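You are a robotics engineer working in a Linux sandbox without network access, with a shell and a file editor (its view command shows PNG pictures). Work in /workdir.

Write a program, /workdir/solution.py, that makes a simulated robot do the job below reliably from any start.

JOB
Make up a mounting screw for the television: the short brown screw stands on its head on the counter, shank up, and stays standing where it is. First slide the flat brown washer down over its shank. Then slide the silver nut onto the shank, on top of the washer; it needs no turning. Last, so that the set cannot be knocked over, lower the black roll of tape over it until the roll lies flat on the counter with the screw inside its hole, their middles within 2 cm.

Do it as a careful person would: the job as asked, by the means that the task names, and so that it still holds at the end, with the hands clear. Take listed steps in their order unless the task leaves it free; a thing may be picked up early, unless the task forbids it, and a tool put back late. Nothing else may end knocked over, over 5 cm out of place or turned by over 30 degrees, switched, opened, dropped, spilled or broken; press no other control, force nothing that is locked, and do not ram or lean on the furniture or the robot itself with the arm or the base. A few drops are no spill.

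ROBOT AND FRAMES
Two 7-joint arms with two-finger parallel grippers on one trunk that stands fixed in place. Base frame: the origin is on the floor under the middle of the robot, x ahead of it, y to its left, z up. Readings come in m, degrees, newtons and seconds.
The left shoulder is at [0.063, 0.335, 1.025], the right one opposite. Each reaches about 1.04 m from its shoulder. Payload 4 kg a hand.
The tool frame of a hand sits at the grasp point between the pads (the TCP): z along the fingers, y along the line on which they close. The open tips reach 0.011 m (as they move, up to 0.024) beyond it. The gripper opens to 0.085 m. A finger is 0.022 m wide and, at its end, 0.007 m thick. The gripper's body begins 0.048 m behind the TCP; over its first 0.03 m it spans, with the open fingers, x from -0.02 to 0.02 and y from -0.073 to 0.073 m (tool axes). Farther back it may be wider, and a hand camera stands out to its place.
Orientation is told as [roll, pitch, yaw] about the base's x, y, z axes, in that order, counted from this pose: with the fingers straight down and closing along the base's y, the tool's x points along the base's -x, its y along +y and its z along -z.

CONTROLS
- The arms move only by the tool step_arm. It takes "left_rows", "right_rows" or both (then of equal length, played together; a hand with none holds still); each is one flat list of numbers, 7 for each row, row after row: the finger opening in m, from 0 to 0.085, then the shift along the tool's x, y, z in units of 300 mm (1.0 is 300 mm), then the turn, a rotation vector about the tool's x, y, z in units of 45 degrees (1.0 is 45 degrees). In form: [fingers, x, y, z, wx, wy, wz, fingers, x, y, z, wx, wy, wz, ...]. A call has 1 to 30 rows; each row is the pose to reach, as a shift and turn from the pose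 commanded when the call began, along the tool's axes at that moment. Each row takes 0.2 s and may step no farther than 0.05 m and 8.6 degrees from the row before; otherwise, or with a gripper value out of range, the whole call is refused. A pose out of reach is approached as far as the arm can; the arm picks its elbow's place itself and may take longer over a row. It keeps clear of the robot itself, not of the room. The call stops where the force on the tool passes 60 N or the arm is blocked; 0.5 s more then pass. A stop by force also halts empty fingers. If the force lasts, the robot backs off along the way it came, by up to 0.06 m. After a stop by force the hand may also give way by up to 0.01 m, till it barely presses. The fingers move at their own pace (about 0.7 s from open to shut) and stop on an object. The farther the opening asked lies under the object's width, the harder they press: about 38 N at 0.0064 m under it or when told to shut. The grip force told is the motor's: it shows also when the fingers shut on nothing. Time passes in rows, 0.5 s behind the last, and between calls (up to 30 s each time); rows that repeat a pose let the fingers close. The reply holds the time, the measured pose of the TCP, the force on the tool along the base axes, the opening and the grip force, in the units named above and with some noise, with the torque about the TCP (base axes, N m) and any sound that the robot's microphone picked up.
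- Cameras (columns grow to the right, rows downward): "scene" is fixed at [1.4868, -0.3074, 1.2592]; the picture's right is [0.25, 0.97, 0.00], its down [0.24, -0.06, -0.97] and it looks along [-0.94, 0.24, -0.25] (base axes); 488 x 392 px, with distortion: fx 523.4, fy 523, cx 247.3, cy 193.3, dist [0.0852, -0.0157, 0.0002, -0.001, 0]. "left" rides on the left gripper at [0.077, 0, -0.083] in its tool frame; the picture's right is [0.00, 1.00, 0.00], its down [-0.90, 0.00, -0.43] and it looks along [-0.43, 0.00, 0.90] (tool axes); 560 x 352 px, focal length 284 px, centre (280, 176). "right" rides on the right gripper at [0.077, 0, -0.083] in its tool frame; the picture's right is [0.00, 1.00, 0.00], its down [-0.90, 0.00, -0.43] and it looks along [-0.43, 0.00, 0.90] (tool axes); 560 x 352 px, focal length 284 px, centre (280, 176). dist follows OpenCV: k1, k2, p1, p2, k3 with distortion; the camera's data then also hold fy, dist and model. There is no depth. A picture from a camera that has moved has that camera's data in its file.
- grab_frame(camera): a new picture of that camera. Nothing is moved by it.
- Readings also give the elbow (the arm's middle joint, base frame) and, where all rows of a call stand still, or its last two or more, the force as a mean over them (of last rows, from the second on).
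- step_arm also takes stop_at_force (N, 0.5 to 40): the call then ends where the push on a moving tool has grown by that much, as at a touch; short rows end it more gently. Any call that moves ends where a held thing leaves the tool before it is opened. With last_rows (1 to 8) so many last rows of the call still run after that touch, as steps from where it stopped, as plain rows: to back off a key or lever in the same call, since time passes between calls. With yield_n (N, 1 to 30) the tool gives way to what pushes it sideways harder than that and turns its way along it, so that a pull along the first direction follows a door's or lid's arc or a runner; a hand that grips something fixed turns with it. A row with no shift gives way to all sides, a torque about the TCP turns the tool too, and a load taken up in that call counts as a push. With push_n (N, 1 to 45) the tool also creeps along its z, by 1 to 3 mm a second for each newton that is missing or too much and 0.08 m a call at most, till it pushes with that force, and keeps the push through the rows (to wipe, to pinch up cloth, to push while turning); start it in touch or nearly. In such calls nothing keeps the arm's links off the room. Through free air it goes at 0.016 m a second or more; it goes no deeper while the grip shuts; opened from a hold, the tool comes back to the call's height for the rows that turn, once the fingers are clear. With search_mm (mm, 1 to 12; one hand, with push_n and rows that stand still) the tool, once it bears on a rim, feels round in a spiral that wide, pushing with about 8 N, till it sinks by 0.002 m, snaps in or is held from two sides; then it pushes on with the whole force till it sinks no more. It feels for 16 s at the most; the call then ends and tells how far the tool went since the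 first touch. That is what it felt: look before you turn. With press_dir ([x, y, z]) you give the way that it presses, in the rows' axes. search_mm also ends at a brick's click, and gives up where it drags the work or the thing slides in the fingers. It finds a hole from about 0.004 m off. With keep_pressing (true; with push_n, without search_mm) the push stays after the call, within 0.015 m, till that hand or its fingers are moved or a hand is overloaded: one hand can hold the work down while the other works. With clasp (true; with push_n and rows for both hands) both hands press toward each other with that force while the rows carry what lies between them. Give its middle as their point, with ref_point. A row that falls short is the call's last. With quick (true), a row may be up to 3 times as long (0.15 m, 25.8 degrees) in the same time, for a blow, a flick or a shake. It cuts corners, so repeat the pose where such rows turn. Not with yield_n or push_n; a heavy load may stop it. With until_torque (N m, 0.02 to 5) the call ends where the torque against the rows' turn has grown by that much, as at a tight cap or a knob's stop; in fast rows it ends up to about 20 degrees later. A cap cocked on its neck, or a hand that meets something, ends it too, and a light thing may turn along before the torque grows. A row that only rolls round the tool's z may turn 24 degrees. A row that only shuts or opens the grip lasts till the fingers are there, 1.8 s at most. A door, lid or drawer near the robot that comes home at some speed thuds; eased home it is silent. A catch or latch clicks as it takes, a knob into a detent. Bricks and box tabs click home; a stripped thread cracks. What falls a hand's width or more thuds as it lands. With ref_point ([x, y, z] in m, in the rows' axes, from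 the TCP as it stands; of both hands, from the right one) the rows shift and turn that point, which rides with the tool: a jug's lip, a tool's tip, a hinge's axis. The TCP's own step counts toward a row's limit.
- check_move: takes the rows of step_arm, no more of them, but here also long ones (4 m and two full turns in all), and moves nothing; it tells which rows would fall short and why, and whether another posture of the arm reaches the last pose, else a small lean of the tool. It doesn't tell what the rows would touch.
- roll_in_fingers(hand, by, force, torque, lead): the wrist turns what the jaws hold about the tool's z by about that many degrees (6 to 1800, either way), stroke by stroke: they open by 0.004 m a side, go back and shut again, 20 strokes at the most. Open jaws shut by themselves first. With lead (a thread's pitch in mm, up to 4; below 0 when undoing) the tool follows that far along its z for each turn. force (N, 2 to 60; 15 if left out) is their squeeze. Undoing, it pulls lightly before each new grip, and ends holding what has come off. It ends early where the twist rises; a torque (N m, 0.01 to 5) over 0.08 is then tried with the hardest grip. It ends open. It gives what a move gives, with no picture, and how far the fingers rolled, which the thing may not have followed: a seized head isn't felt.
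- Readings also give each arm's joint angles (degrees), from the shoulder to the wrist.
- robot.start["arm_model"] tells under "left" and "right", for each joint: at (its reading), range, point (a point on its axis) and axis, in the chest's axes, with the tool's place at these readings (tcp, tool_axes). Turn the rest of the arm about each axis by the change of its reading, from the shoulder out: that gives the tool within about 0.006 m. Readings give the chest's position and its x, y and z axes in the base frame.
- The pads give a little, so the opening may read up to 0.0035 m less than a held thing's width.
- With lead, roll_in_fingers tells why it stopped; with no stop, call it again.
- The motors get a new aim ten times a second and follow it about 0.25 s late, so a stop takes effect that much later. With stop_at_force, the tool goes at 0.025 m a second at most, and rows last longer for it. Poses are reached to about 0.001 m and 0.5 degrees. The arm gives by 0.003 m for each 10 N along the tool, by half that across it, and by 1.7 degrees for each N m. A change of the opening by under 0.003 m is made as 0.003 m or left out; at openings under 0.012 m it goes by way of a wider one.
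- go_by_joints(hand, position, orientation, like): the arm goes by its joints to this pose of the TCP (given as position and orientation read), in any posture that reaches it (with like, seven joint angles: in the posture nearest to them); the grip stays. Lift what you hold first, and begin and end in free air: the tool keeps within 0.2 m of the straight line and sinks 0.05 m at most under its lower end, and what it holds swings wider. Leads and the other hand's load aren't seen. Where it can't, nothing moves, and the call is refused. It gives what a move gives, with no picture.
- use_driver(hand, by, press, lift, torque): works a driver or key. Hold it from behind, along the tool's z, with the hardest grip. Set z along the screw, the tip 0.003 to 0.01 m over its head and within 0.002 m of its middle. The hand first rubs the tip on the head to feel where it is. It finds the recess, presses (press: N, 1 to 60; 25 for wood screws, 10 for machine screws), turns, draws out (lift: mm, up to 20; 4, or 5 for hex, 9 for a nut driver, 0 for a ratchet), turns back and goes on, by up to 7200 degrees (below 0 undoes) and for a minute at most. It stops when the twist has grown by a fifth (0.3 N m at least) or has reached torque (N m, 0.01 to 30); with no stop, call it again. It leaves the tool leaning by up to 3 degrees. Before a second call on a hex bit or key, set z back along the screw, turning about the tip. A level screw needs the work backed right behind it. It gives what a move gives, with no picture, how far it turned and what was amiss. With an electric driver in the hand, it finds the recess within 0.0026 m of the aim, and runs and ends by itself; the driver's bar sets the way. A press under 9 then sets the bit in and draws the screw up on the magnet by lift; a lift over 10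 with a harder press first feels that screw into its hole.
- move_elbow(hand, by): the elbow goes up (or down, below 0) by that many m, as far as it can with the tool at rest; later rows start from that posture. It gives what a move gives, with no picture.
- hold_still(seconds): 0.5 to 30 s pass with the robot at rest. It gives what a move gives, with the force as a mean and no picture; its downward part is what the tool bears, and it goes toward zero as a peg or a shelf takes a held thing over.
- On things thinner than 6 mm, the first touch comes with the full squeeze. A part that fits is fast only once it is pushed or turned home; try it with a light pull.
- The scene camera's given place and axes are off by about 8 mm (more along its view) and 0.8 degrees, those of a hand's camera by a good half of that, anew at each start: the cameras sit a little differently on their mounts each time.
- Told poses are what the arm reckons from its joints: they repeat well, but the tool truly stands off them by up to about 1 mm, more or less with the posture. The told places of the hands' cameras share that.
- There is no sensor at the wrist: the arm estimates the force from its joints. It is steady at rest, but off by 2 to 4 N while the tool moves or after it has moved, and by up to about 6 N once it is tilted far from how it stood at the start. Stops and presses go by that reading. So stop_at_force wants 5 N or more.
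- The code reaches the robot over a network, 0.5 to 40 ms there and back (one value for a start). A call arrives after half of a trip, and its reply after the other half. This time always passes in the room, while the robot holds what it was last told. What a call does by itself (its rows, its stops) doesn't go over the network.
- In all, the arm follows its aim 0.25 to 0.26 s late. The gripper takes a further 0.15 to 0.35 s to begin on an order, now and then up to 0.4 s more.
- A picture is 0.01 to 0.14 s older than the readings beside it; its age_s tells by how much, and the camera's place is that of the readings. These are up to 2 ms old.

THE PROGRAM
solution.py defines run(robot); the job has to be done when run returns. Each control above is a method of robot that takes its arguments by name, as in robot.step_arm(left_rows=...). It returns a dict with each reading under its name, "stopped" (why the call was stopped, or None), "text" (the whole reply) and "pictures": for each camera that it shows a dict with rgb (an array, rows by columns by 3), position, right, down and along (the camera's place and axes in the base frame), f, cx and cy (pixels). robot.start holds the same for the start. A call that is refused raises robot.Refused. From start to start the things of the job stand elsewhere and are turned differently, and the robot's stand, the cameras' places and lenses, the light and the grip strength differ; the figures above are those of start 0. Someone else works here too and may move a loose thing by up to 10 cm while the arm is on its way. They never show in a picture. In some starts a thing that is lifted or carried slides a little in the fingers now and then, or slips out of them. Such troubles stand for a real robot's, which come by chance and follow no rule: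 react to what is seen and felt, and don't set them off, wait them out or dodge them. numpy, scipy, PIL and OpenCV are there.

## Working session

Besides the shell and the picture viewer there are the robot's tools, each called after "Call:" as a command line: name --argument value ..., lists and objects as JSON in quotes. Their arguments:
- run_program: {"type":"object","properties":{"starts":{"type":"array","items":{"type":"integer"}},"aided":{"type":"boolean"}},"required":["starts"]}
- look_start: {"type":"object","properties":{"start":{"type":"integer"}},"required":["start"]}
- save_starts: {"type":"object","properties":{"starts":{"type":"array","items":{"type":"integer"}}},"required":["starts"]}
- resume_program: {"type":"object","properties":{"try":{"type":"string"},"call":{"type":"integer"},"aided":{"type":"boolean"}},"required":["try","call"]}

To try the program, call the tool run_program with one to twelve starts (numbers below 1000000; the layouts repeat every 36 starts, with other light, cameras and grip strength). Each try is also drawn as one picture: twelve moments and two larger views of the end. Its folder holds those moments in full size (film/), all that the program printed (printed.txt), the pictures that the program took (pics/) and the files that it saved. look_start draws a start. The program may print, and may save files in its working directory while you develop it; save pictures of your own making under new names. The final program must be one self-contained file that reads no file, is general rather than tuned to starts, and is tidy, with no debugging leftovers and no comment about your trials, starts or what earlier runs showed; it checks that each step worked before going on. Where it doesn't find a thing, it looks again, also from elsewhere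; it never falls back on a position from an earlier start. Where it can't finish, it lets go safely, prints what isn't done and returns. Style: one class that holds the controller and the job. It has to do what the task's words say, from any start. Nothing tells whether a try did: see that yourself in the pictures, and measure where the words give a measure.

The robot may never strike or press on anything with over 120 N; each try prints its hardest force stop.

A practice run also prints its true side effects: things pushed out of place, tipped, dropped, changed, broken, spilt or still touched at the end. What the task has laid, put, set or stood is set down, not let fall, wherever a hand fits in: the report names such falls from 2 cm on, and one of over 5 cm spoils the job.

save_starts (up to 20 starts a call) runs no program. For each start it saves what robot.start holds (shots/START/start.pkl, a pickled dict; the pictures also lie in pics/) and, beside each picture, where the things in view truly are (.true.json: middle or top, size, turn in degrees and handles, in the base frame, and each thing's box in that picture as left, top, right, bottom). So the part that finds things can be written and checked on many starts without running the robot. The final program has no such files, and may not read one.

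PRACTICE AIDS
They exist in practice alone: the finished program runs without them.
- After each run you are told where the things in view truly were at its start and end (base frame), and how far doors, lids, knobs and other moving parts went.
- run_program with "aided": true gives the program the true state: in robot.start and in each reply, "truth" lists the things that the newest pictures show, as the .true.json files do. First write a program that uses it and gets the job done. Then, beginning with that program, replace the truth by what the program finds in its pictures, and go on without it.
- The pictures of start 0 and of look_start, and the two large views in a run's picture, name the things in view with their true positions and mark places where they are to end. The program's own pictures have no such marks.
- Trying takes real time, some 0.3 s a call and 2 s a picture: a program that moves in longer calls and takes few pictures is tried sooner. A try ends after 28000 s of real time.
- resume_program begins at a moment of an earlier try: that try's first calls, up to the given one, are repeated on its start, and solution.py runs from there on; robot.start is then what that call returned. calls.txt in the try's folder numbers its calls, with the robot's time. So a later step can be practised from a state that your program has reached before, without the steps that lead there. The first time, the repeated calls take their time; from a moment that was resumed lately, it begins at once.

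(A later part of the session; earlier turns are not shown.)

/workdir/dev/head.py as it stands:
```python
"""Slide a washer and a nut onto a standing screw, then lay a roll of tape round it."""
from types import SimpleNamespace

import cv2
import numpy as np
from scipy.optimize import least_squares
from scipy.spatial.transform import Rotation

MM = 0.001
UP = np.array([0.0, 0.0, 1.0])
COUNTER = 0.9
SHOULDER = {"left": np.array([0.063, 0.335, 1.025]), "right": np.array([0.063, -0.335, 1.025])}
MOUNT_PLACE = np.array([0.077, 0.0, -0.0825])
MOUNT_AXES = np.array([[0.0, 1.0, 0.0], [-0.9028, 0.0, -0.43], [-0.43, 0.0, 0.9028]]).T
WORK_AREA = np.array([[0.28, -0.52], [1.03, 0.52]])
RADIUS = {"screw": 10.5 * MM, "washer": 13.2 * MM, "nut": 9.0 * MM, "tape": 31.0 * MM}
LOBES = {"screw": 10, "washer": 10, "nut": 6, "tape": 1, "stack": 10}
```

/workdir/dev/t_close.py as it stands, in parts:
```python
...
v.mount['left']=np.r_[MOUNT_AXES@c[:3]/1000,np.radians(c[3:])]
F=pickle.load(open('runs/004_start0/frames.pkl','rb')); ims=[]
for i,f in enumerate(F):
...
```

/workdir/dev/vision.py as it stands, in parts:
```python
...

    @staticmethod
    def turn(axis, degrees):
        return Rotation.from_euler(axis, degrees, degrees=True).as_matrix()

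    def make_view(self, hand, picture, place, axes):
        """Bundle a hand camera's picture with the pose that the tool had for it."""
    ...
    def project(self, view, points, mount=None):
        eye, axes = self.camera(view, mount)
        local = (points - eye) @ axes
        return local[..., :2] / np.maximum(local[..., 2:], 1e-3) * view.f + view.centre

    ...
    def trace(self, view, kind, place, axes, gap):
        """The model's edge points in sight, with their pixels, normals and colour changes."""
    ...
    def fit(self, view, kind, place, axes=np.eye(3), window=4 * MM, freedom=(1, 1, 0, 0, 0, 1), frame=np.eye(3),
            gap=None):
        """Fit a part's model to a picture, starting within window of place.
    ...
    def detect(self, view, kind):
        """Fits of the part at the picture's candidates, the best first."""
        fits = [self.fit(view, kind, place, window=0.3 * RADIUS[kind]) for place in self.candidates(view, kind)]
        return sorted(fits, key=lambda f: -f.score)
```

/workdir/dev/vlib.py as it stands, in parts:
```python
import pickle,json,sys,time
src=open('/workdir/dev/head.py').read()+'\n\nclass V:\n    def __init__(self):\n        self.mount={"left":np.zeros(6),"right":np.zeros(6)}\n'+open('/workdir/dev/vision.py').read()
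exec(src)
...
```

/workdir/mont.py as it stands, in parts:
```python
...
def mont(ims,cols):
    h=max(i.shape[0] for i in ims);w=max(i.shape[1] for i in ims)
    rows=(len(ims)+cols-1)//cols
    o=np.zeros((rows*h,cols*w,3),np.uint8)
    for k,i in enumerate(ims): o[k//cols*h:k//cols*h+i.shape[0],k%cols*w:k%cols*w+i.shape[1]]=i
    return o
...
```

View /workdir/view/b.png

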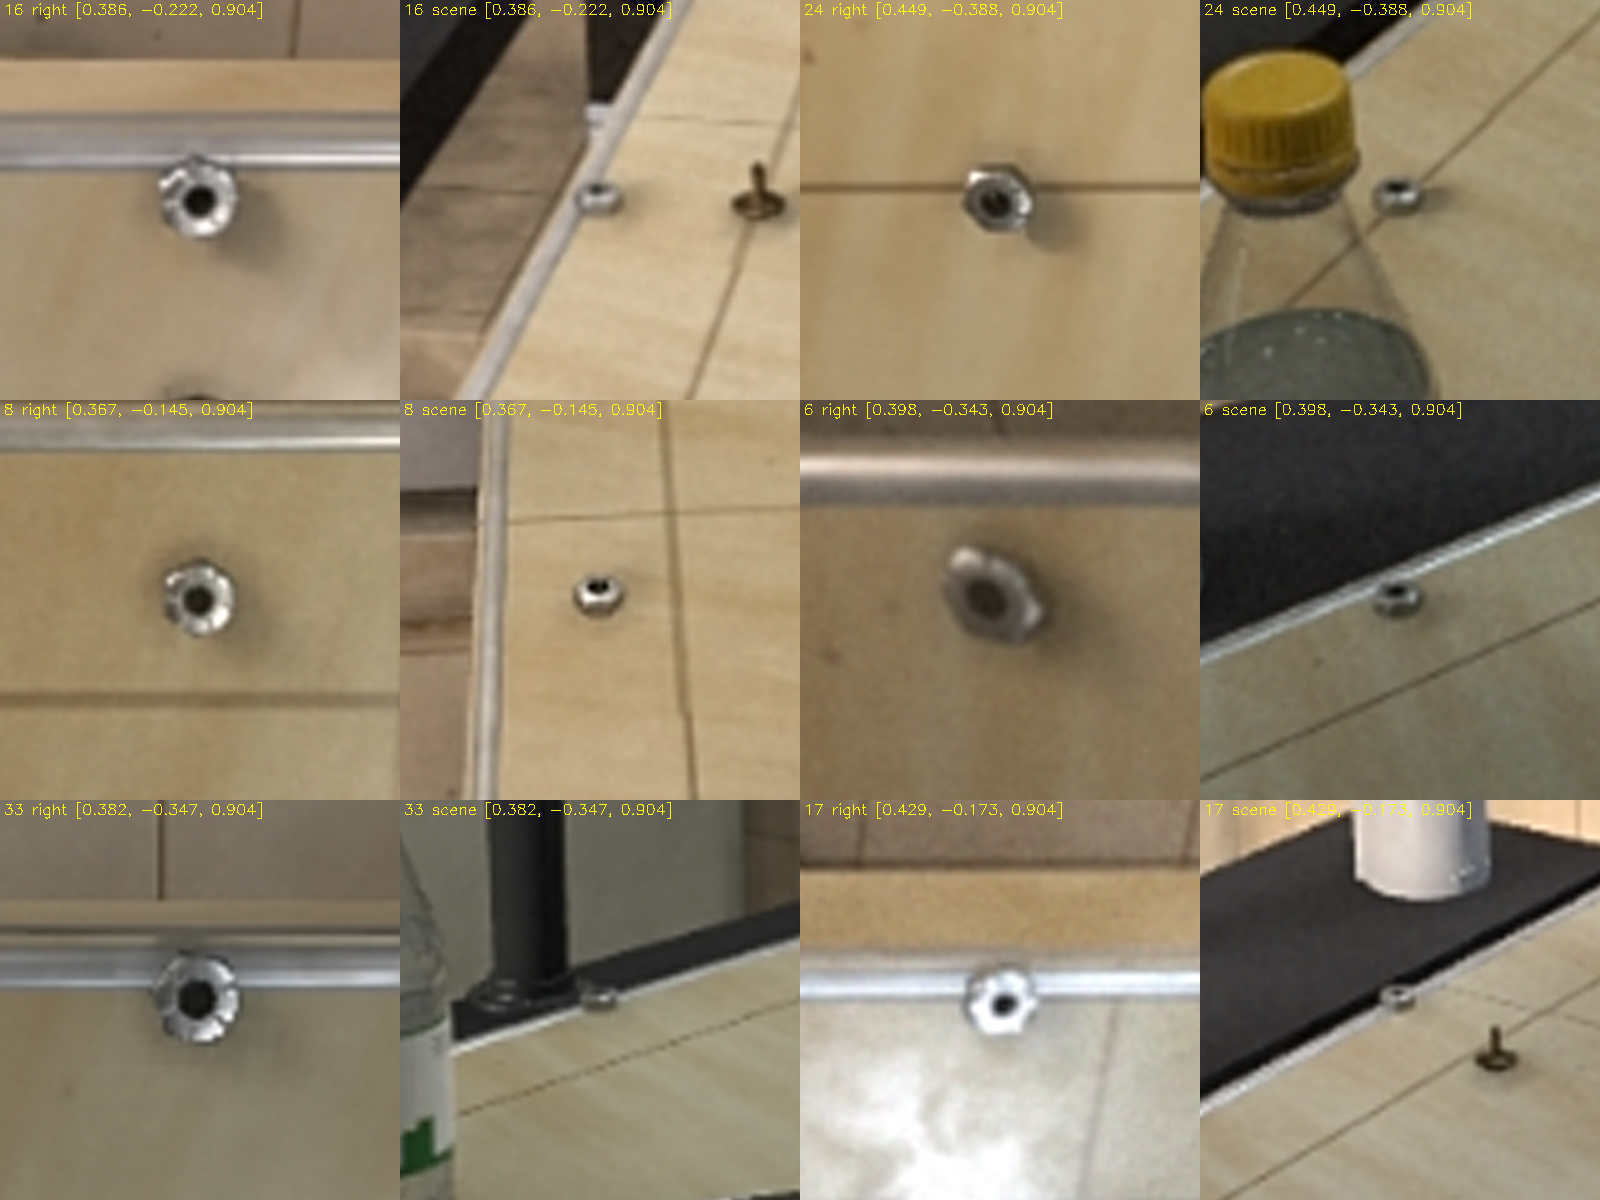

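```bash
cd /workdir && cp dev/arm.py dev/arm_old.py && cat > dev/arm.py <<'E'


class Job:
    """The controller of the two arms and the job that they do."""

    def __init__(self, robot):
        self.robot = robot
        self.state = dict(robot.start)
        self.aim = {hand: self.pose(hand) for hand in SHOULDER}
        self.grip = dict.fromkeys(SHOULDER, OPEN)
        self.mount = {hand: np.zeros(6) for hand in SHOULDER}
        self.hand = None

    # ------------------------------------------------------------------ arms

    @staticmethod
    def turn(axis, degrees):
        return Rotation.from_euler(axis, degrees, degrees=True).as_matrix()

    @staticmethod
    def bearing(vector):
        return np.degrees(np.arctan2(vector[1], vector[0]))

    def attitude(self, heading, lean=0.0):
        """Tool axes with the camera toward heading and the fingers leaning out that way (degrees)."""
        return self.turn("z", heading) @ self.turn("y", -lean) @ np.diag([1.0, -1.0, -1.0])

    def pose(self, hand):
        axes = Rotation.from_euler("xyz", self.state[hand + "_orientation"], degrees=True).as_matrix()
        return np.array(self.state[hand + "_position"]), axes @ np.diag([-1.0, 1.0, -1.0])

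    def reaches(self, hand, place, heading, lean):
        wrist = place + WORK_HEIGHT * UP - WRIST * self.attitude(heading, lean)[:, 2]
        return SPAN[0] < np.linalg.norm(wrist - SHOULDER[hand]) < SPAN[1]

    def least_lean(self, hand, place, swing=0.0):
        """The least lean at which the hand can work at place, heading swing degrees off its arm's line."""
        heading = self.bearing(place - SHOULDER[hand]) + swing
        return next((lean for lean in range(0, 70, 2) if self.reaches(hand, place, heading, lean)), 90)

    def move(self, place=None, axes=None, grip=None, speed=0.2, feel=False, rest=0):
        """Take the working hand straight to a pose; with feel, only till it touches. Tells why it stopped."""
        hand = self.hand
        start, start_axes = self.aim[hand]
        place = start if place is None else np.array(place, float)
        axes = start_axes if axes is None else axes
        self.grip[hand] = self.grip[hand] if grip is None else grip
        shift = start_axes.T @ (place - start)
        twist = Rotation.from_matrix(start_axes.T @ axes).as_rotvec(degrees=True)
        count = max(np.linalg.norm(shift) / (0.2 * speed), np.linalg.norm(twist) / 8)
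        count = int(np.clip(np.ceil(count), 1, 30 - rest))
        shares = np.r_[np.arange(1, count + 1) / count, np.ones(rest)]
        rows = [float(x) for share in shares for x in (self.grip[hand], *shift * share / 0.3, *twist * share / 45)]
        options = {"stop_at_force": TOUCH} if feel else {}
        self.state.update(self.robot.step_arm(**{hand + "_rows": rows}, **options))
        stopped = self.state["stopped"]
        reached, reached_axes = self.pose(hand)
        if stopped and "row's line" in stopped:
            share = np.clip((reached - start) @ (place - start) / max(shift @ shift, 1e-12), 0, 1)
            place = start + share * (place - start)
            axes = start_axes @ Rotation.from_rotvec(twist * share, degrees=True).as_matrix()
        elif stopped or np.linalg.norm(reached - place) > 4 * MM:
            place, axes = reached, reached_axes
        else:
            place = place + 0.3 * (reached - place)
        self.aim[hand] = place, axes
        return stopped

    def rise(self, height):
        """Go straight up till the tool is that high over the counter."""
        place = self.aim[self.hand][0]
        if place[2] < COUNTER + height - 2 * MM:
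            self.move(np.r_[place[:2], COUNTER + height], speed=0.1)

    def park(self):
        self.rise(WORK_HEIGHT)
        place = PARK * np.array([1, np.sign(SHOULDER[self.hand][1]), 1])
        self.move(place, self.attitude(self.bearing(place - SHOULDER[self.hand])), grip=OPEN)

    def use(self, hand):
        """Make this the working hand, with the other one out of its way."""
        if self.hand not in (None, hand):
            self.park()
        self.hand = hand

    def unwind(self):
        """Turn both wrists to the middle of their range, which brings the cameras to the far side."""
        for hand in SHOULDER:
            self.use(hand)
            joints = self.robot.start["arm_model"][hand]
            halfway = Rotation.from_rotvec(np.multiply(joints["axis"][6], -0.6 * joints["at"][6]), degrees=True)
            place, axes = self.aim[hand]
            self.move(np.r_[0.33, 0.8 * SHOULDER[hand][1], PARK[2]], halfway.as_matrix() @ axes)

    def look(self):
        self.state.update(self.robot.hold_still(seconds=0.5))
        picture = self.robot.grab_frame(camera=self.hand)["pictures"][self.hand]
        return self.make_view(self.hand, picture, *self.pose(self.hand))

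    def nearest_hand(self, place):
        return min(SHOULDER, key=lambda hand: np.linalg.norm(place - SHOULDER[hand]) - 0.1 * (hand == self.hand))

    def look_over(self, place):
        """A picture from high up with the camera looking straight down, as near to place as it gets."""
        self.use(self.nearest_hand(place))
        self.rise(WORK_HEIGHT)
        shoulder = SHOULDER[self.hand]
        heading = self.bearing(place - shoulder)
        distance = np.clip(np.linalg.norm((place - shoulder)[:2]) - 0.04, 0.36, 0.74)
        spot = shoulder + self.turn("z", heading) @ [distance, 0, COUNTER + 0.16 - shoulder[2]]
        self.move(spot, self.attitude(heading, 25), grip=OPEN)
        return self.look()

    def look_at(self, place, swing=0.0):
        """A picture from close by, with place between the open fingers."""
        self.rise(WORK_HEIGHT)
        lean = min(self.least_lean(self.hand, place), 60)
        axes = self.attitude(self.bearing(place - SHOULDER[self.hand]), lean) @ self.turn("z", swing)
        self.move(place + axes[:, 2] * WORK_HEIGHT / axes[2, 2], axes, grip=OPEN)
        return self.look()
E
cat >> dev/head.py <<'E'
OPEN = 0.085
TOUCH = 5
WRIST = 0.309
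SPAN = (0.28, 0.715)
WORK_HEIGHT = 0.062
PARK = np.array([0.27, 0.42, 1.18])
E
python3 - <<'E'
s=open('/workdir/dev/vision.py').read()
s=s.replace('''    @staticmethod
    def turn(axis, degrees):
        return Rotation.from_euler(axis, degrees, degrees=True).as_matrix()

''','')
open('/workdir/dev/vision.py','w').write(s)
E
cat > dev/e7.py <<'E'

import pickle
def run(robot):
    np.set_printoptions(suppress=True,precision=2,linewidth=200)
    j=Job(robot); T={t['name']:np.array(t['centre']) for t in robot.start['truth'] if 'centre' in t}
    views=[]; tag=['']
    def look2():
        j.state.update(robot.hold_still(seconds=0.5)); hand=j.hand
        r=robot.grab_frame(camera=hand); pic=r["pictures"][hand]; p,R=j.pose(hand)
        T.update({t['name']:np.array(t['centre']) for t in r['truth'] if 'centre' in t})
        views.append(dict(pic,p=p,R=R,hand=hand,width=j.state[hand+'_width'],truth=r['truth'],tag=tag[0],joints=j.state[hand+'_joint angles']))
        return j.make_view(hand,pic,p,R)
    j.look=look2
    mv=j.move
    def move2(place=None,*a,**k):
        s=mv(place,*a,**k)
        if s or (place is not None and np.linalg.norm(j.pose(j.hand)[0]-place)>.003): print('SHORT',j.hand,place,j.pose(j.hand)[0],s,j.state[j.hand+'_joint angles'])
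        return s
    j.move=move2
    j.unwind()
    tag[0]='over'
    for p in ((.47,-.24),(.82,-.24),(.64,-.2),(.47,.22),(.68,.17),(.5,0)):
        j.look_over(np.r_[p,.9])
    for k,n in (('screw','tube screw'),('washer','tube washer'),('nut','nut'),('tape','insulating tape')):
        P=np.r_[T[n][:2],.9]; tag[0]=k
        j.use(j.nearest_hand(P))
        for sw in (0,50,-50): j.look_at(P,sw)
    j.park()
    pickle.dump(views,open('frames.pkl','wb'))
    print([np.round(v['joints']).astype(int).tolist() for v in views[:6]])
E
cat dev/head.py dev/arm.py dev/vision.py dev/e7.py > solution.py; python3 -c "import solution"
```

```text
(no output)
```

Call:
run_program --starts '[16,17,33,6,12,34,57,60,41,44,71,54]' --aided true

```text
start 16: the program ran to its end; ended at 83 s after 60 calls; force stops 0; side effects: none; picture: runs/009_start16/film.png
truly, at the start (base frame, m): tube washer middle [0.532, -0.092, 0.901], turned -64.0 degrees; tube screw middle [0.448, -0.218, 0.911], turned -90.0 degrees; nut middle [0.386, -0.222, 0.904], turned 6.0 degrees; insulating tape middle [0.844, -0.104, 0.909], turned 0.0 degrees; counter front strip top [0.51, 0.025, 0.9], turned -90.0 degrees; lid middle [0.59, -0.605, 1.11], turned -90.0 degrees; enamel mug middle [0.47, -0.605, 0.94], turned 180.0 degrees; water bottle middle [0.59, -0.605, 1.006], turned -90.0 degrees
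truly, at the end (base frame, m): tube washer middle [0.532, -0.092, 0.901], turned -64.0 degrees; tube screw middle [0.448, -0.218, 0.911], turned -90.0 degrees; nut middle [0.386, -0.222, 0.904], turned 6.0 degrees; insulating tape middle [0.844, -0.104, 0.909], turned 0.0 degrees; counter front strip top [0.51, 0.025, 0.9], turned -90.0 degrees; enamel mug middle [0.47, -0.605, 0.94], turned 180.0 degrees; lid middle [0.59, -0.605, 1.11], turned -90.0 degrees; water bottle middle [0.59, -0.605, 1.006], turned -90.0 degrees; kettle lid middle [0.478, -0.755, 1.037], turned 180.0 degrees
[[58, -10, 39, 117, 11, 47, -10], [22, 44, 42, 49, -35, 70, 16], [46, 20, 48, 90, -25, 52, 21], [1, -6, -12, 115, -4, 46, 5], [7, 24, -11, 80, 6, 52, -4], [20, 12, -21, 96, 7, 48, -5]]

start 17: the program ran to its end; ended at 80 s after 60 calls; force stops 0; side effects: none; picture: runs/009_start17/film.png
truly, at the start (base frame, m): tube washer middle [0.572, -0.096, 0.901], turned -87.0 degrees; tube screw middle [0.516, -0.208, 0.911], turned -90.0 degrees; nut middle [0.429, -0.173, 0.904], turned -116.0 degrees; insulating tape middle [0.869, -0.272, 0.909], turned 97.0 degrees; counter front strip top [0.56, 0.025, 0.9], turned -90.0 degrees; lid middle [0.64, -0.605, 1.11], turned -90.0 degrees; enamel mug middle [0.52, -0.605, 0.94], turned 180.0 degrees
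truly, at the end (base frame, m): tube washer middle [0.572, -0.096, 0.901], turned -87.0 degrees; tube screw middle [0.516, -0.208, 0.911], turned -90.0 degrees; nut middle [0.451, -0.257, 0.904], turned -123.0 degrees; insulating tape middle [0.869, -0.272, 0.909], turned 97.0 degrees; counter front strip top [0.56, 0.025, 0.9], turned -90.0 degrees; enamel mug middle [0.52, -0.605, 0.94], turned 180.0 degrees; lid middle [0.64, -0.605, 1.11], turned -90.0 degrees
[[57, -10, 38, 117, 11, 47, -10], [22, 44, 42, 50, -34, 70, 16], [46, 20, 48, 91, -24, 52, 21], [3, -6, -10, 115, -3, 46, 4], [8, 23, -9, 80, 5, 52, -3], [21, 12, -19, 97, 6, 47, -5]]

start 33: the program ran to its end; ended at 83 s after 60 calls; force stops 0; side effects: none; picture: runs/009_start33/film.png
truly, at the start (base frame, m): tube washer middle [0.384, -0.056, 0.901], turned -30.0 degrees; tube screw middle [0.617, -0.233, 0.911], turned -90.0 degrees; nut middle [0.382, -0.347, 0.904], turned -39.0 degrees; insulating tape middle [0.81, -0.201, 0.909], turned 73.0 degrees; counter front strip top [0.51, -0.025, 0.9], turned -90.0 degrees; lid middle [0.59, -0.655, 1.11], turned -90.0 degrees; enamel mug middle [0.47, -0.655, 0.94], turned 180.0 degrees; water bottle middle [0.59, -0.655, 1.006], turned -90.0 degrees; cross-head screwdriver middle [0.876, 0.23, 0.913], turned 16.0 degrees; black rag middle [0.904, 0.053, 0.91], its own corners [[0.748, 0.068, 0.903], [0.897, -0.096, 0.903], [1.063, 0.06, 0.901], [0.903, 0.104, 0.908]], 60% lying open; flat screwdriver middle [0.827, 0.337, 0.912], turned 32.0 degrees
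truly, at the end (base frame, m): tube washer middle [0.384, -0.056, 0.901], turned -30.0 degrees; tube screw middle [0.617, -0.233, 0.911], turned -90.0 degrees; nut middle [0.382, -0.347, 0.904], turned -39.0 degrees; insulating tape middle [0.81, -0.201, 0.909], turned 73.0 degrees; counter front strip top [0.51, -0.025, 0.9], turned -90.0 degrees; enamel mug middle [0.47, -0.655, 0.94], turned 180.0 degrees; lid middle [0.59, -0.655, 1.11], turned -90.0 degrees; water bottle middle [0.59, -0.655, 1.006], turned -90.0 degrees
[[56, -10, 38, 116, 10, 47, -9], [22, 45, 42, 49, -35, 70, 16], [45, 20, 46, 90, -23, 52, 20], [6, -6, -7, 115, -2, 46, 3], [10, 23, -6, 80, 4, 52, -2], [23, 12, -16, 97, 5, 47, -4]]

start 6: the program ran to its end; ended at 81 s after 60 calls; force stops 0; side effects: none; picture: runs/009_start6/film.png
truly, at the start (base frame, m): tube washer middle [0.596, 0.294, 0.901], turned -129.0 degrees; tube screw middle [0.421, 0.176, 0.911], turned -90.0 degrees; nut middle [0.398, -0.343, 0.904], turned 74.0 degrees; insulating tape middle [0.872, -0.122, 0.909], turned -163.0 degrees; counter front strip top [0.51, 0.025, 0.9], turned -90.0 degrees
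truly, at the end (base frame, m): tube washer middle [0.608, 0.202, 0.901], turned -129.0 degrees; tube screw middle [0.421, 0.176, 0.911], turned -90.0 degrees; nut middle [0.398, -0.343, 0.904], turned 74.0 degrees; insulating tape middle [0.872, -0.122, 0.909], turned -163.0 degrees; counter front strip top [0.51, 0.025, 0.9], turned -90.0 degrees; enamel mug middle [0.47, -0.605, 0.94], turned 180.0 degrees; lid middle [0.59, -0.605, 1.11], turned -90.0 degrees; water bottle middle [0.59, -0.605, 1.006], turned -90.0 degrees
[[-14, -6, -22, 115, -6, 46, 8], [0, 43, -18, 47, 15, 67, -6], [-4, 18, -22, 89, 11, 49, -8], [-18, -6, -28, 114, -7, 46, 8], [-4, 26, -29, 80, 18, 53, -12], [6, 14, -39, 96, 15, 48, -12]]

start 12: the program ran to its end; ended at 78 s after 60 calls; force stops 0; side effects: none; picture: runs/009_start12/film.png
truly, at the start (base frame, m): tube washer middle [0.671, 0.264, 0.901], turned -10.0 degrees; tube screw middle [0.652, 0.144, 0.911], turned -90.0 degrees; nut middle [0.479, -0.198, 0.904], turned -115.0 degrees; insulating tape middle [0.694, -0.111, 0.909], turned -173.0 degrees; counter front strip top [0.56, -0.025, 0.9], turned -90.0 degrees
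truly, at the end (base frame, m): tube washer middle [0.671, 0.264, 0.901], turned -10.0 degrees; tube screw middle [0.652, 0.144, 0.911], turned -90.0 degrees; nut middle [0.479, -0.198, 0.904], turned -115.0 degrees; insulating tape middle [0.694, -0.111, 0.909], turned -173.0 degrees; counter front strip top [0.56, -0.025, 0.9], turned -90.0 degrees; enamel mug middle [0.52, -0.655, 0.94], turned 180.0 degrees; lid middle [0.64, -0.655, 1.11], turned -90.0 degrees
[[9, -6, -2, 116, -1, 46, 3], [7, 42, 2, 48, -2, 65, 2], [12, 17, -1, 89, 0, 49, 0], [-83, -27, -64, 114, -44, 63, 49], [-128, -41, -102, 79, -55, 71, 39], [-91, -32, -94, 95, -49, 64, 43]]

start 34: the program ran to its end; ended at 76 s after 59 calls; force stops 0; side effects: none; picture: runs/009_start34/film.png
truly, at the start (base frame, m): tube washer middle [0.655, 0.059, 0.901], turned -133.0 degrees; tube screw middle [0.553, 0.162, 0.911], turned -90.0 degrees; nut middle [0.661, 0.003, 0.904], turned -128.0 degrees; insulating tape middle [0.927, -0.12, 0.909], turned 28.0 degrees; counter front strip top [0.56, 0.025, 0.9], turned -90.0 degrees
truly, at the end (base frame, m): tube washer middle [0.655, 0.059, 0.901], turned -133.0 degrees; tube screw middle [0.553, 0.162, 0.911], turned -90.0 degrees; nut middle [0.661, 0.003, 0.904], turned -128.0 degrees; insulating tape middle [0.927, -0.12, 0.909], turned 28.0 degrees; counter front strip top [0.56, 0.025, 0.9], turned -90.0 degrees
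[[-21, -7, -28, 115, -8, 46, 10], [-3, 44, -25, 47, 20, 67, -9], [-10, 20, -32, 88, 16, 50, -12], [10, -6, -4, 115, -2, 46, 2], [12, 23, -3, 80, 1, 52, 0], [26, 12, -13, 97, 3, 47, -2]]

start 57: the program ran to its end; ended at 82 s after 60 calls; force stops 0; side effects: none; picture: runs/009_start57/film.png
truly, at the start (base frame, m): tube washer middle [0.667, 0.28, 0.901], turned 160.0 degrees; tube screw middle [0.471, 0.155, 0.911], turned -90.0 degrees; nut middle [0.676, -0.022, 0.904], turned 143.0 degrees; insulating tape middle [0.884, -0.245, 0.909], turned -14.0 degrees; counter front strip top [0.56, 0.075, 0.9], turned -90.0 degrees
truly, at the end (base frame, m): tube washer middle [0.615, 0.264, 0.901], turned 142.0 degrees; tube screw middle [0.471, 0.155, 0.911], turned -90.0 degrees; nut middle [0.676, -0.022, 0.904], turned 143.0 degrees; insulating tape middle [0.884, -0.245, 0.909], turned -14.0 degrees; counter front strip top [0.56, 0.075, 0.9], turned -90.0 degrees; enamel mug middle [0.52, -0.555, 0.94], turned 180.0 degrees; lid middle [0.64, -0.555, 1.11], turned -90.0 degrees; kettle lid middle [0.528, -0.705, 1.037], turned 180.0 degrees; water bottle middle [0.64, -0.555, 1.006], turned -90.0 degrees; stove kettle middle [0.545, -0.705, 1.012], turned 180.0 degrees
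[[14, -7, 3, 116, -1, 46, 2], [10, 42, 8, 48, -7, 65, 4], [17, 17, 6, 90, -3, 48, 3], [-40, -8, -47, 114, -12, 47, 15], [-12, 29, -43, 79, 28, 56, -19], [-5, 18, -55, 96, 24, 50, -19]]

start 60: the program ran to its end; ended at 82 s after 60 calls; force stops 0; side effects: none; picture: runs/009_start60/film.png
truly, at the start (base frame, m): tube washer middle [0.541, 0.166, 0.901], turned -33.0 degrees; tube screw middle [0.417, 0.138, 0.911], turned -90.0 degrees; nut middle [0.449, -0.388, 0.904], turned -146.0 degrees; insulating tape middle [0.757, -0.234, 0.909], turned -83.0 degrees; counter front strip top [0.51, -0.025, 0.9], turned -90.0 degrees; cross-head screwdriver middle [0.876, 0.23, 0.913], turned 16.0 degrees; flat screwdriver middle [0.827, 0.337, 0.912], turned 32.0 degrees
truly, at the end (base frame, m): tube washer middle [0.541, 0.166, 0.901], turned -33.0 degrees; tube screw middle [0.417, 0.138, 0.911], turned -90.0 degrees; nut middle [0.449, -0.388, 0.904], turned -146.0 degrees; insulating tape middle [0.757, -0.234, 0.909], turned -83.0 degrees; counter front strip top [0.51, -0.025, 0.9], turned -90.0 degrees
[[-68, -16, -61, 114, -27, 52, 31], [-155, -51, -116, 46, -56, 78, 24], [-125, -31, -107, 88, -45, 63, 37], [-2, -6, -14, 115, -4, 46, 5], [5, 24, -14, 80, 8, 52, -5], [18, 12, -23, 96, 8, 47, -6]]

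start 41: the program ran to its end; ended at 78 s after 60 calls; force stops 0; side effects: none; picture: runs/009_start41/film.png
truly, at the start (base frame, m): tube washer middle [0.525, 0.129, 0.901], turned 63.0 degrees; tube screw middle [0.415, -0.045, 0.911], turned -90.0 degrees; nut middle [0.42, -0.305, 0.904], turned -41.0 degrees; insulating tape middle [0.672, -0.377, 0.909], turned -7.0 degrees; counter front strip top [0.46, -0.025, 0.9], turned -90.0 degrees; cross-head screwdriver middle [0.826, 0.23, 0.913], turned 16.0 degrees; lid middle [0.54, -0.655, 1.11], turned -90.0 degrees; black rag middle [0.854, 0.053, 0.91], its own corners [[0.698, 0.068, 0.903], [0.847, -0.095, 0.903], [1.013, 0.06, 0.901], [0.853, 0.104, 0.908]], 60% lying open; water bottle middle [0.54, -0.655, 1.006], turned -90.0 degrees; enamel mug middle [0.42, -0.655, 0.94], turned 180.0 degrees; flat screwdriver middle [0.777, 0.337, 0.912], turned 32.0 degrees; steel parts dish middle [0.7, -0.6, 0.921], turned -90.0 degrees
truly, at the end (base frame, m): tube washer middle [0.453, 0.16, 0.901], turned 70.0 degrees; tube screw middle [0.415, -0.045, 0.911], turned -90.0 degrees; nut middle [0.42, -0.305, 0.904], turned -41.0 degrees; insulating tape middle [0.672, -0.377, 0.909], turned -7.0 degrees; counter front strip top [0.46, -0.025, 0.9], turned -90.0 degrees; lid middle [0.54, -0.655, 1.11], turned -90.0 degrees; enamel mug middle [0.42, -0.655, 0.94], turned 180.0 degrees; water bottle middle [0.54, -0.655, 1.006], turned -90.0 degrees
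[[-115, 8, -130, 114, 9, 46, -5], [-160, -46, -135, 47, -38, 72, 19], [-135, -23, -128, 88, -30, 55, 26], [8, -6, -5, 115, -2, 46, 3], [11, 23, -4, 80, 2, 52, 0], [25, 12, -14, 97, 4, 47, -3]]

start 44: the program ran to its end; ended at 82 s after 60 calls; force stops 0; side effects: none; picture: runs/009_start44/film.png
truly, at the start (base frame, m): tube washer middle [0.563, 0.309, 0.901], turned 15.0 degrees; tube screw middle [0.531, -0.06, 0.911], turned -90.0 degrees; nut middle [0.367, -0.145, 0.904], turned -5.0 degrees; insulating tape middle [0.713, -0.236, 0.909], turned 118.0 degrees; counter front strip top [0.46, 0.075, 0.9], turned -90.0 degrees; lid middle [0.54, -0.555, 1.11], turned -90.0 degrees
truly, at the end (base frame, m): tube washer middle [0.563, 0.309, 0.901], turned 15.0 degrees; tube screw middle [0.531, -0.06, 0.911], turned -90.0 degrees; nut middle [0.367, -0.145, 0.904], turned -5.0 degrees; insulating tape middle [0.713, -0.236, 0.909], turned 118.0 degrees; counter front strip top [0.46, 0.075, 0.9], turned -90.0 degrees; lid middle [0.54, -0.555, 1.11], turned -90.0 degrees; enamel mug middle [0.42, -0.555, 0.94], turned 180.0 degrees; water bottle middle [0.54, -0.555, 1.006], turned -90.0 degrees; kettle lid middle [0.428, -0.705, 1.037], turned 180.0 degrees; stove kettle middle [0.445, -0.705, 1.012], turned 180.0 degrees
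[[10, -6, -1, 116, -1, 46, 3], [8, 42, 3, 48, -3, 65, 2], [12, 17, 0, 90, 0, 49, 1], [9, -6, -5, 115, -2, 46, 3], [12, 23, -4, 80, 2, 52, -1], [25, 12, -14, 96, 4, 47, -3]]

start 71: the program ran to its end; ended at 79 s after 60 calls; force stops 0; side effects: none; picture: runs/009_start71/film.png
truly, at the start (base frame, m): tube washer middle [0.487, -0.019, 0.901], turned -58.0 degrees; tube screw middle [0.498, -0.093, 0.911], turned -90.0 degrees; nut middle [0.566, 0.058, 0.904], turned 100.0 degrees; insulating tape middle [0.634, -0.212, 0.909], turned 154.0 degrees; counter front strip top [0.46, 0.075, 0.9], turned -90.0 degrees
truly, at the end (base frame, m): tube washer middle [0.487, -0.019, 0.901], turned -58.0 degrees; tube screw middle [0.498, -0.093, 0.911], turned -90.0 degrees; nut middle [0.566, 0.058, 0.904], turned 100.0 degrees; insulating tape middle [0.553, -0.235, 0.909], turned 163.0 degrees; counter front strip top [0.46, 0.075, 0.9], turned -90.0 degrees
[[30, -7, 16, 116, 3, 46, -2], [15, 42, 22, 49, -18, 66, 9], [29, 17, 23, 90, -11, 50, 10], [15, -6, 0, 115, 0, 46, 2], [15, 23, 1, 80, -1, 52, 1], [29, 11, -9, 97, 3, 47, -2]]

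start 54: the program ran to its end; ended at 83 s after 60 calls; force stops 0; side effects: none; picture: runs/009_start54/film.png
truly, at the start (base frame, m): tube washer middle [0.633, 0.027, 0.901], turned -155.0 degrees; tube screw middle [0.569, -0.259, 0.911], turned -90.0 degrees; nut middle [0.605, -0.361, 0.904], turned -4.0 degrees; insulating tape middle [0.817, -0.308, 0.909], turned -79.0 degrees; counter front strip top [0.51, -0.025, 0.9], turned -90.0 degrees; cross-head screwdriver middle [0.876, 0.23, 0.913], turned 16.0 degrees; black rag middle [0.904, 0.053, 0.91], its own corners [[0.748, 0.068, 0.903], [0.897, -0.096, 0.903], [1.063, 0.06, 0.901], [0.903, 0.104, 0.908]], 60% lying open; flat screwdriver middle [0.827, 0.337, 0.912], turned 32.0 degrees; lid middle [0.59, -0.655, 1.11], turned -90.0 degrees
truly, at the end (base frame, m): tube washer middle [0.633, 0.027, 0.901], turned -155.0 degrees; tube screw middle [0.569, -0.259, 0.911], turned -90.0 degrees; nut middle [0.605, -0.361, 0.904], turned -4.0 degrees; insulating tape middle [0.817, -0.308, 0.909], turned -79.0 degrees; counter front strip top [0.51, -0.025, 0.9], turned -90.0 degrees; enamel mug middle [0.47, -0.655, 0.94], turned 180.0 degrees; lid middle [0.59, -0.655, 1.11], turned -90.0 degrees; water bottle middle [0.59, -0.655, 1.006], turned -90.0 degrees
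[[54, -10, 36, 116, 10, 47, -9], [22, 45, 41, 49, -35, 70, 16], [45, 20, 46, 90, -23, 52, 20], [0, -6, -13, 115, -3, 46, 4], [6, 24, -12, 80, 6, 52, -4], [19, 12, -22, 97, 7, 47, -5]]
```

```bash
cd /workdir && cat > dev/vlib.py <<'E'
import pickle,json,sys,time,glob
sys.path.insert(0,'/workdir'); from mont import mont
src=''.join(open('/workdir/dev/'+f+'.py').read() for f in ('head','arm','vision'))
exec(src)
class V(Job):
    def __init__(self):
        self.mount={"left":np.zeros(6),"right":np.zeros(6)}
np.set_printoptions(suppress=True,precision=2,linewidth=200)
NAMES={'screw':'tube screw','washer':'tube washer','nut':'nut','tape':'insulating tape'}
def ori2R(o): return Rotation.from_euler('xyz',o,degrees=True).as_matrix()@np.diag([-1.,1,-1])
def draw(v,fit,s=5,r=40,gap=None,text='',dots=True):
    view=fit.view
    u,w=v.project(view,fit.place+[0,0,.005])
    im=cv2.cvtColor(view.rgb,cv2.COLOR_RGB2BGR)
    M=np.array([[s,0,-(u-r)*s],[0,s,-(w-r)*s]],float)
    c=cv2.warpAffine(im,M,(int(2*r*s),int(2*r*s)),flags=cv2.INTER_CUBIC)
    px=v.trace(view,fit.kind,fit.place,fit.axes,gap)[1]
    if dots:
      for p in px: cv2.circle(c,tuple(int(round(x)) for x in M@[*p,1]),1,(0,255,0),-1)
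    cv2.putText(c,f'{fit.kind} {fit.score:.2f} {text}',(3,14),0,.45,(0,255,255))
    return c
def load(pat):
    for d in sorted(glob.glob(pat)):
        for i,f in enumerate(pickle.load(open(d+'/frames.pkl','rb'))):
            f['T']={t['name']:t for t in f['truth']}; f['id']=f"{d.split('start')[1]}.{i}"
            yield f
E
cat > dev/t_set.py <<'E'
exec(open('/workdir/dev/vlib.py').read())
v=V(); st={(k,o):[] for k in NAMES for o in (0,1)}; t0=time.time(); ims={k:[] for k in NAMES}
for f in load('runs/009_*'):
    view=v.make_view(f['hand'],f,f['p'],f['R']); over=f['tag']=='over'
    for k,n in NAMES.items():
        if not over and f['tag']!=k: continue
        c=np.array(f['T'][n]['centre']) if n in f['T'] else np.array([5,5,.9]); u,w=v.project(view,c)
        m=15 if k!='tape' else 35
        vis=m<u<560-m and m<w<352-m and not (w>215 and abs(u-280)>(85 if k!='tape' else 65))
        fits=v.detect(view,k)
        good=[x for x in fits if np.linalg.norm(x.place[:2]-c[:2])<.012]
        bad=[(round(x.score,2),x.place[:2].round(2).tolist(),f['id']) for x in fits if np.linalg.norm(x.place[:2]-c[:2])>=.012]
        st[k,int(over)].append((vis,good[0].score if good else 0,max(bad,default=(0,0)),f['id']))
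        if not over and f['id'].endswith(('.6','.9','.12','.15','.13')):
            x=good[0] if good else v.fit(view,k,np.r_[c[:2],.9]); ims[k].append(draw(v,x,*((4,38) if k!='tape' else (1.52,100)),text=f['id']))
print(time.time()-t0)
for k,r in st.items():
    print(k,'true',np.sort([x[1] for x in r if x[0]])); print('  false',sorted([x[2] for x in r],key=lambda x:-x[0])[:8])
    print('  low',[(x[3],round(x[1],2)) for x in r if x[0] and x[1]<.6])
cv2.imwrite('view/a.png',mont(ims['nut'],6)); cv2.imwrite('view/b.png',mont(ims['screw']+ims['washer']+ims['tape'],6))
E
python3 dev/t_set.py
```

```text
58.69210338592529
('screw', 0) true [0.38 0.39 0.43 0.44 0.44 0.46 0.46 0.47 0.47 0.47 0.48 0.48 0.51 0.52 0.54 0.54 0.56 0.57 0.71 0.75 0.85 0.9  0.9  0.92 0.97 0.99 1.   1.   1.   1.   1.   1.   1.   1.   1.   1.  ]
  false [(0.73, [0.68, 0.26], '12.8'), (0.73, [0.51, 0.12], '41.6'), (0.62, [0.31, -0.25], '41.8'), (0.61, [0.49, -0.02], '71.6'), (0.59, [0.54, 0.17], '60.7'), (0.56, [0.58, -0.1], '17.7'), (0.55, [0.65, 0.06], '34.8'), (0.54, [0.54, 0.16], '60.6')]
  low [('12.6', 0.54), ('12.7', 0.56), ('12.8', 0.57), ('16.6', 0.48), ('16.7', 0.47), ('16.8', 0.52), ('34.6', 0.54), ('34.7', 0.51), ('34.8', 0.48), ('54.6', 0.47), ('54.7', 0.43), ('54.8', 0.44), ('57.6', 0.47), ('57.7', 0.39), ('57.8', 0.38), ('71.6', 0.46), ('71.7', 0.44), ('71.8', 0.46)]
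('screw', 1) true [0.46 0.54 0.56 0.65 0.68 0.7  0.7  0.72 0.76 0.8  0.89 0.9  0.92 0.94 0.95 0.96 0.96 0.96 0.99 1.   1.  ]
  false [(1.0, [0.91, -0.49], '16.1'), (0.72, [0.49, -0.03], '71.0'), (0.71, [0.53, -0.1], '16.0'), (0.69, [0.36, -0.17], '17.0'), (0.68, [0.63, 0.02], '54.2'), (0.61, [0.52, 0.13], '41.4'), (0.59, [0.48, -0.01], '71.3'), (0.57, [0.68, 0.26], '12.4')]
  low [('16.0', 0.54), ('57.3', 0.46), ('71.0', 0.56)]
('washer', 0) true [0.15 0.24 0.31 0.34 0.35 0.35 0.35 0.38 0.39 0.4  0.41 0.44 0.45 0.48 0.49 0.56 0.56 0.57 0.86 0.86 0.92 0.94 0.95 0.96 0.98 0.99 0.99 0.99 1.   1.   1.   1.   1.  ]
  false [(0.82, [0.82, 0.3], '57.10'), (0.72, [0.54, 0.18], '34.10'), (0.65, [0.66, 0.14], '12.10'), (0.63, [0.7, 0.3], '41.10'), (0.47, [0.54, 0.17], '34.11'), (0.44, [0.41, 0.14], '60.9'), (0.44, [0.41, 0.14], '60.10'), (0.43, [0.72, -0.27], '17.11')]
  low [('12.9', 0.56), ('12.10', 0.56), ('12.11', 0.57), ('16.9', 0.49), ('16.10', 0.15), ('16.11', 0.24), ('34.9', 0.48), ('34.10', 0.45), ('34.11', 0.44), ('54.9', 0.35), ('54.10', 0.35), ('54.11', 0.38), ('57.9', 0.35), ('57.10', 0.31), ('57.11', 0.41), ('71.9', 0.39), ('71.10', 0.4), ('71.11', 0.34)]
('washer', 1) true [0.44 0.53 0.55 0.56 0.65 0.68 0.69 0.71 0.77 0.81 0.91 0.92 0.92 0.93 0.95 0.95 0.95 0.95 0.98 1.   1.   1.  ]
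  false [(0.66, [0.42, 0.18], '6.5'), (0.55, [0.91, -0.5], '16.1'), (0.54, [0.44, -0.1], '34.2'), (0.52, [0.95, -0.0], '60.1'), (0.51, [0.55, 0.17], '34.5'), (0.5, [0.53, -0.06], '44.4'), (0.47, [0.84, 0.2], '12.4'), (0.47, [0.62, -0.24], '33.0')]
  low [('16.0', 0.55), ('54.2', 0.53), ('57.4', 0.44), ('71.0', 0.56)]
('nut', 0) true [0.34 0.45 0.47 0.48 0.48 0.49 0.54 0.56 0.58 0.58 0.59 0.6  0.61 0.61 0.61 0.62 0.66 0.67 0.68 0.7  0.7  0.72 0.73 0.73 0.73 0.74 0.74 0.74 0.75 0.75 0.75 0.78 0.8  0.81 0.83 0.88]
  false [(0.7, [0.36, -0.36], '16.14'), (0.54, [0.43, -0.07], '71.14'), (0.47, [0.4, -0.06], '71.13'), (0.46, [0.35, -0.49], '60.12'), (0.44, [0.48, -0.34], '54.14'), (0.42, [0.41, -0.49], '33.14'), (0.42, [0.58, -0.29], '54.12'), (0.42, [0.31, -0.45], '6.12')]
  low [('16.13', 0.58), ('41.13', 0.59), ('54.12', 0.56), ('54.13', 0.49), ('54.14', 0.45), ('57.12', 0.48), ('57.13', 0.34), ('57.14', 0.48), ('60.13', 0.47), ('71.13', 0.54), ('71.14', 0.58)]
('nut', 1) true [0.55 0.57 0.59 0.67 0.71 0.73 0.74 0.76 0.77 0.77 0.81 0.81 0.83 0.84 0.86 0.9 ]
  false [(0.92, [0.57, 0.04], '71.2'), (0.77, [0.96, -0.09], '34.1'), (0.56, [0.66, -0.03], '57.5'), (0.55, [0.37, 0.11], '60.5'), (0.5, [0.43, 0.19], '17.5'), (0.48, [0.33, 0.06], '44.5'), (0.48, [0.32, -0.05], '54.5'), (0.44, [0.53, 0.06], '54.4')]
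  low [('12.5', 0.59), ('44.5', 0.57), ('71.5', 0.55)]
('tape', 0) true [0.2  0.2  0.21 0.21 0.22 0.22 0.22 0.22 0.22 0.23 0.24 0.25 0.25 0.26 0.26 0.26 0.4  0.41 0.41 0.43 0.44 0.44 0.45 0.47 0.47 0.48 0.5  0.51 0.51 0.56 0.61 0.63 0.64 0.65]
  false [(0.29, [0.79, -0.37], '17.15'), (0.27, [0.71, -0.16], '54.15'), (0.26, [0.88, -0.06], '17.16'), (0.25, [0.48, -0.23], '71.16'), (0.23, [0.56, -0.33], '71.15'), (0.22, [0.98, 0.03], '34.15'), (0.22, [0.56, -0.18], '41.15'), (0.22, [0.9, -0.1], '54.16')]
  low [('12.15', 0.26), ('12.16', 0.25), ('12.17', 0.25), ('16.15', 0.21), ('16.16', 0.2), ('16.17', 0.22), ('17.15', 0.41), ('17.16', 0.43), ('17.17', 0.44), ('33.15', 0.48), ('33.16', 0.44), ('33.17', 0.45), ('34.15', 0.41), ('34.16', 0.4), ('34.17', 0.47), ('41.15', 0.51), ('41.16', 0.51), ('41.17', 0.5), ('44.15', 0.22), ('44.16', 0.22), ('44.17', 0.22), ('54.15', 0.26), ('54.16', 0.2), ('54.17', 0.23), ('57.17', 0.56), ('6.15', 0.47), ('60.15', 0.21), ('60.16', 0.26), ('60.17', 0.24), ('71.15', 0.22)]
('tape', 1) true [0.28 0.29 0.44 0.5  0.53 0.55 0.56 0.56 0.57 0.58 0.67 0.69 0.72]
  false [(0.41, [0.62, -0.22], '71.0'), (0.33, [0.8, 0.4], '57.4'), (0.29, [0.44, -0.06], '71.2'), (0.29, [0.29, -0.15], '71.5'), (0.28, [0.43, -0.04], '54.2'), (0.28, [0.36, -0.47], '57.0'), (0.28, [0.63, -0.05], '60.1'), (0.26, [0.84, 0.16], '16.4')]
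  low [('12.2', 0.56), ('16.1', 0.5), ('17.1', 0.44), ('41.2', 0.57), ('44.1', 0.56), ('44.2', 0.53), ('54.1', 0.29), ('60.1', 0.55), ('60.2', 0.58), ('71.2', 0.28)]
```

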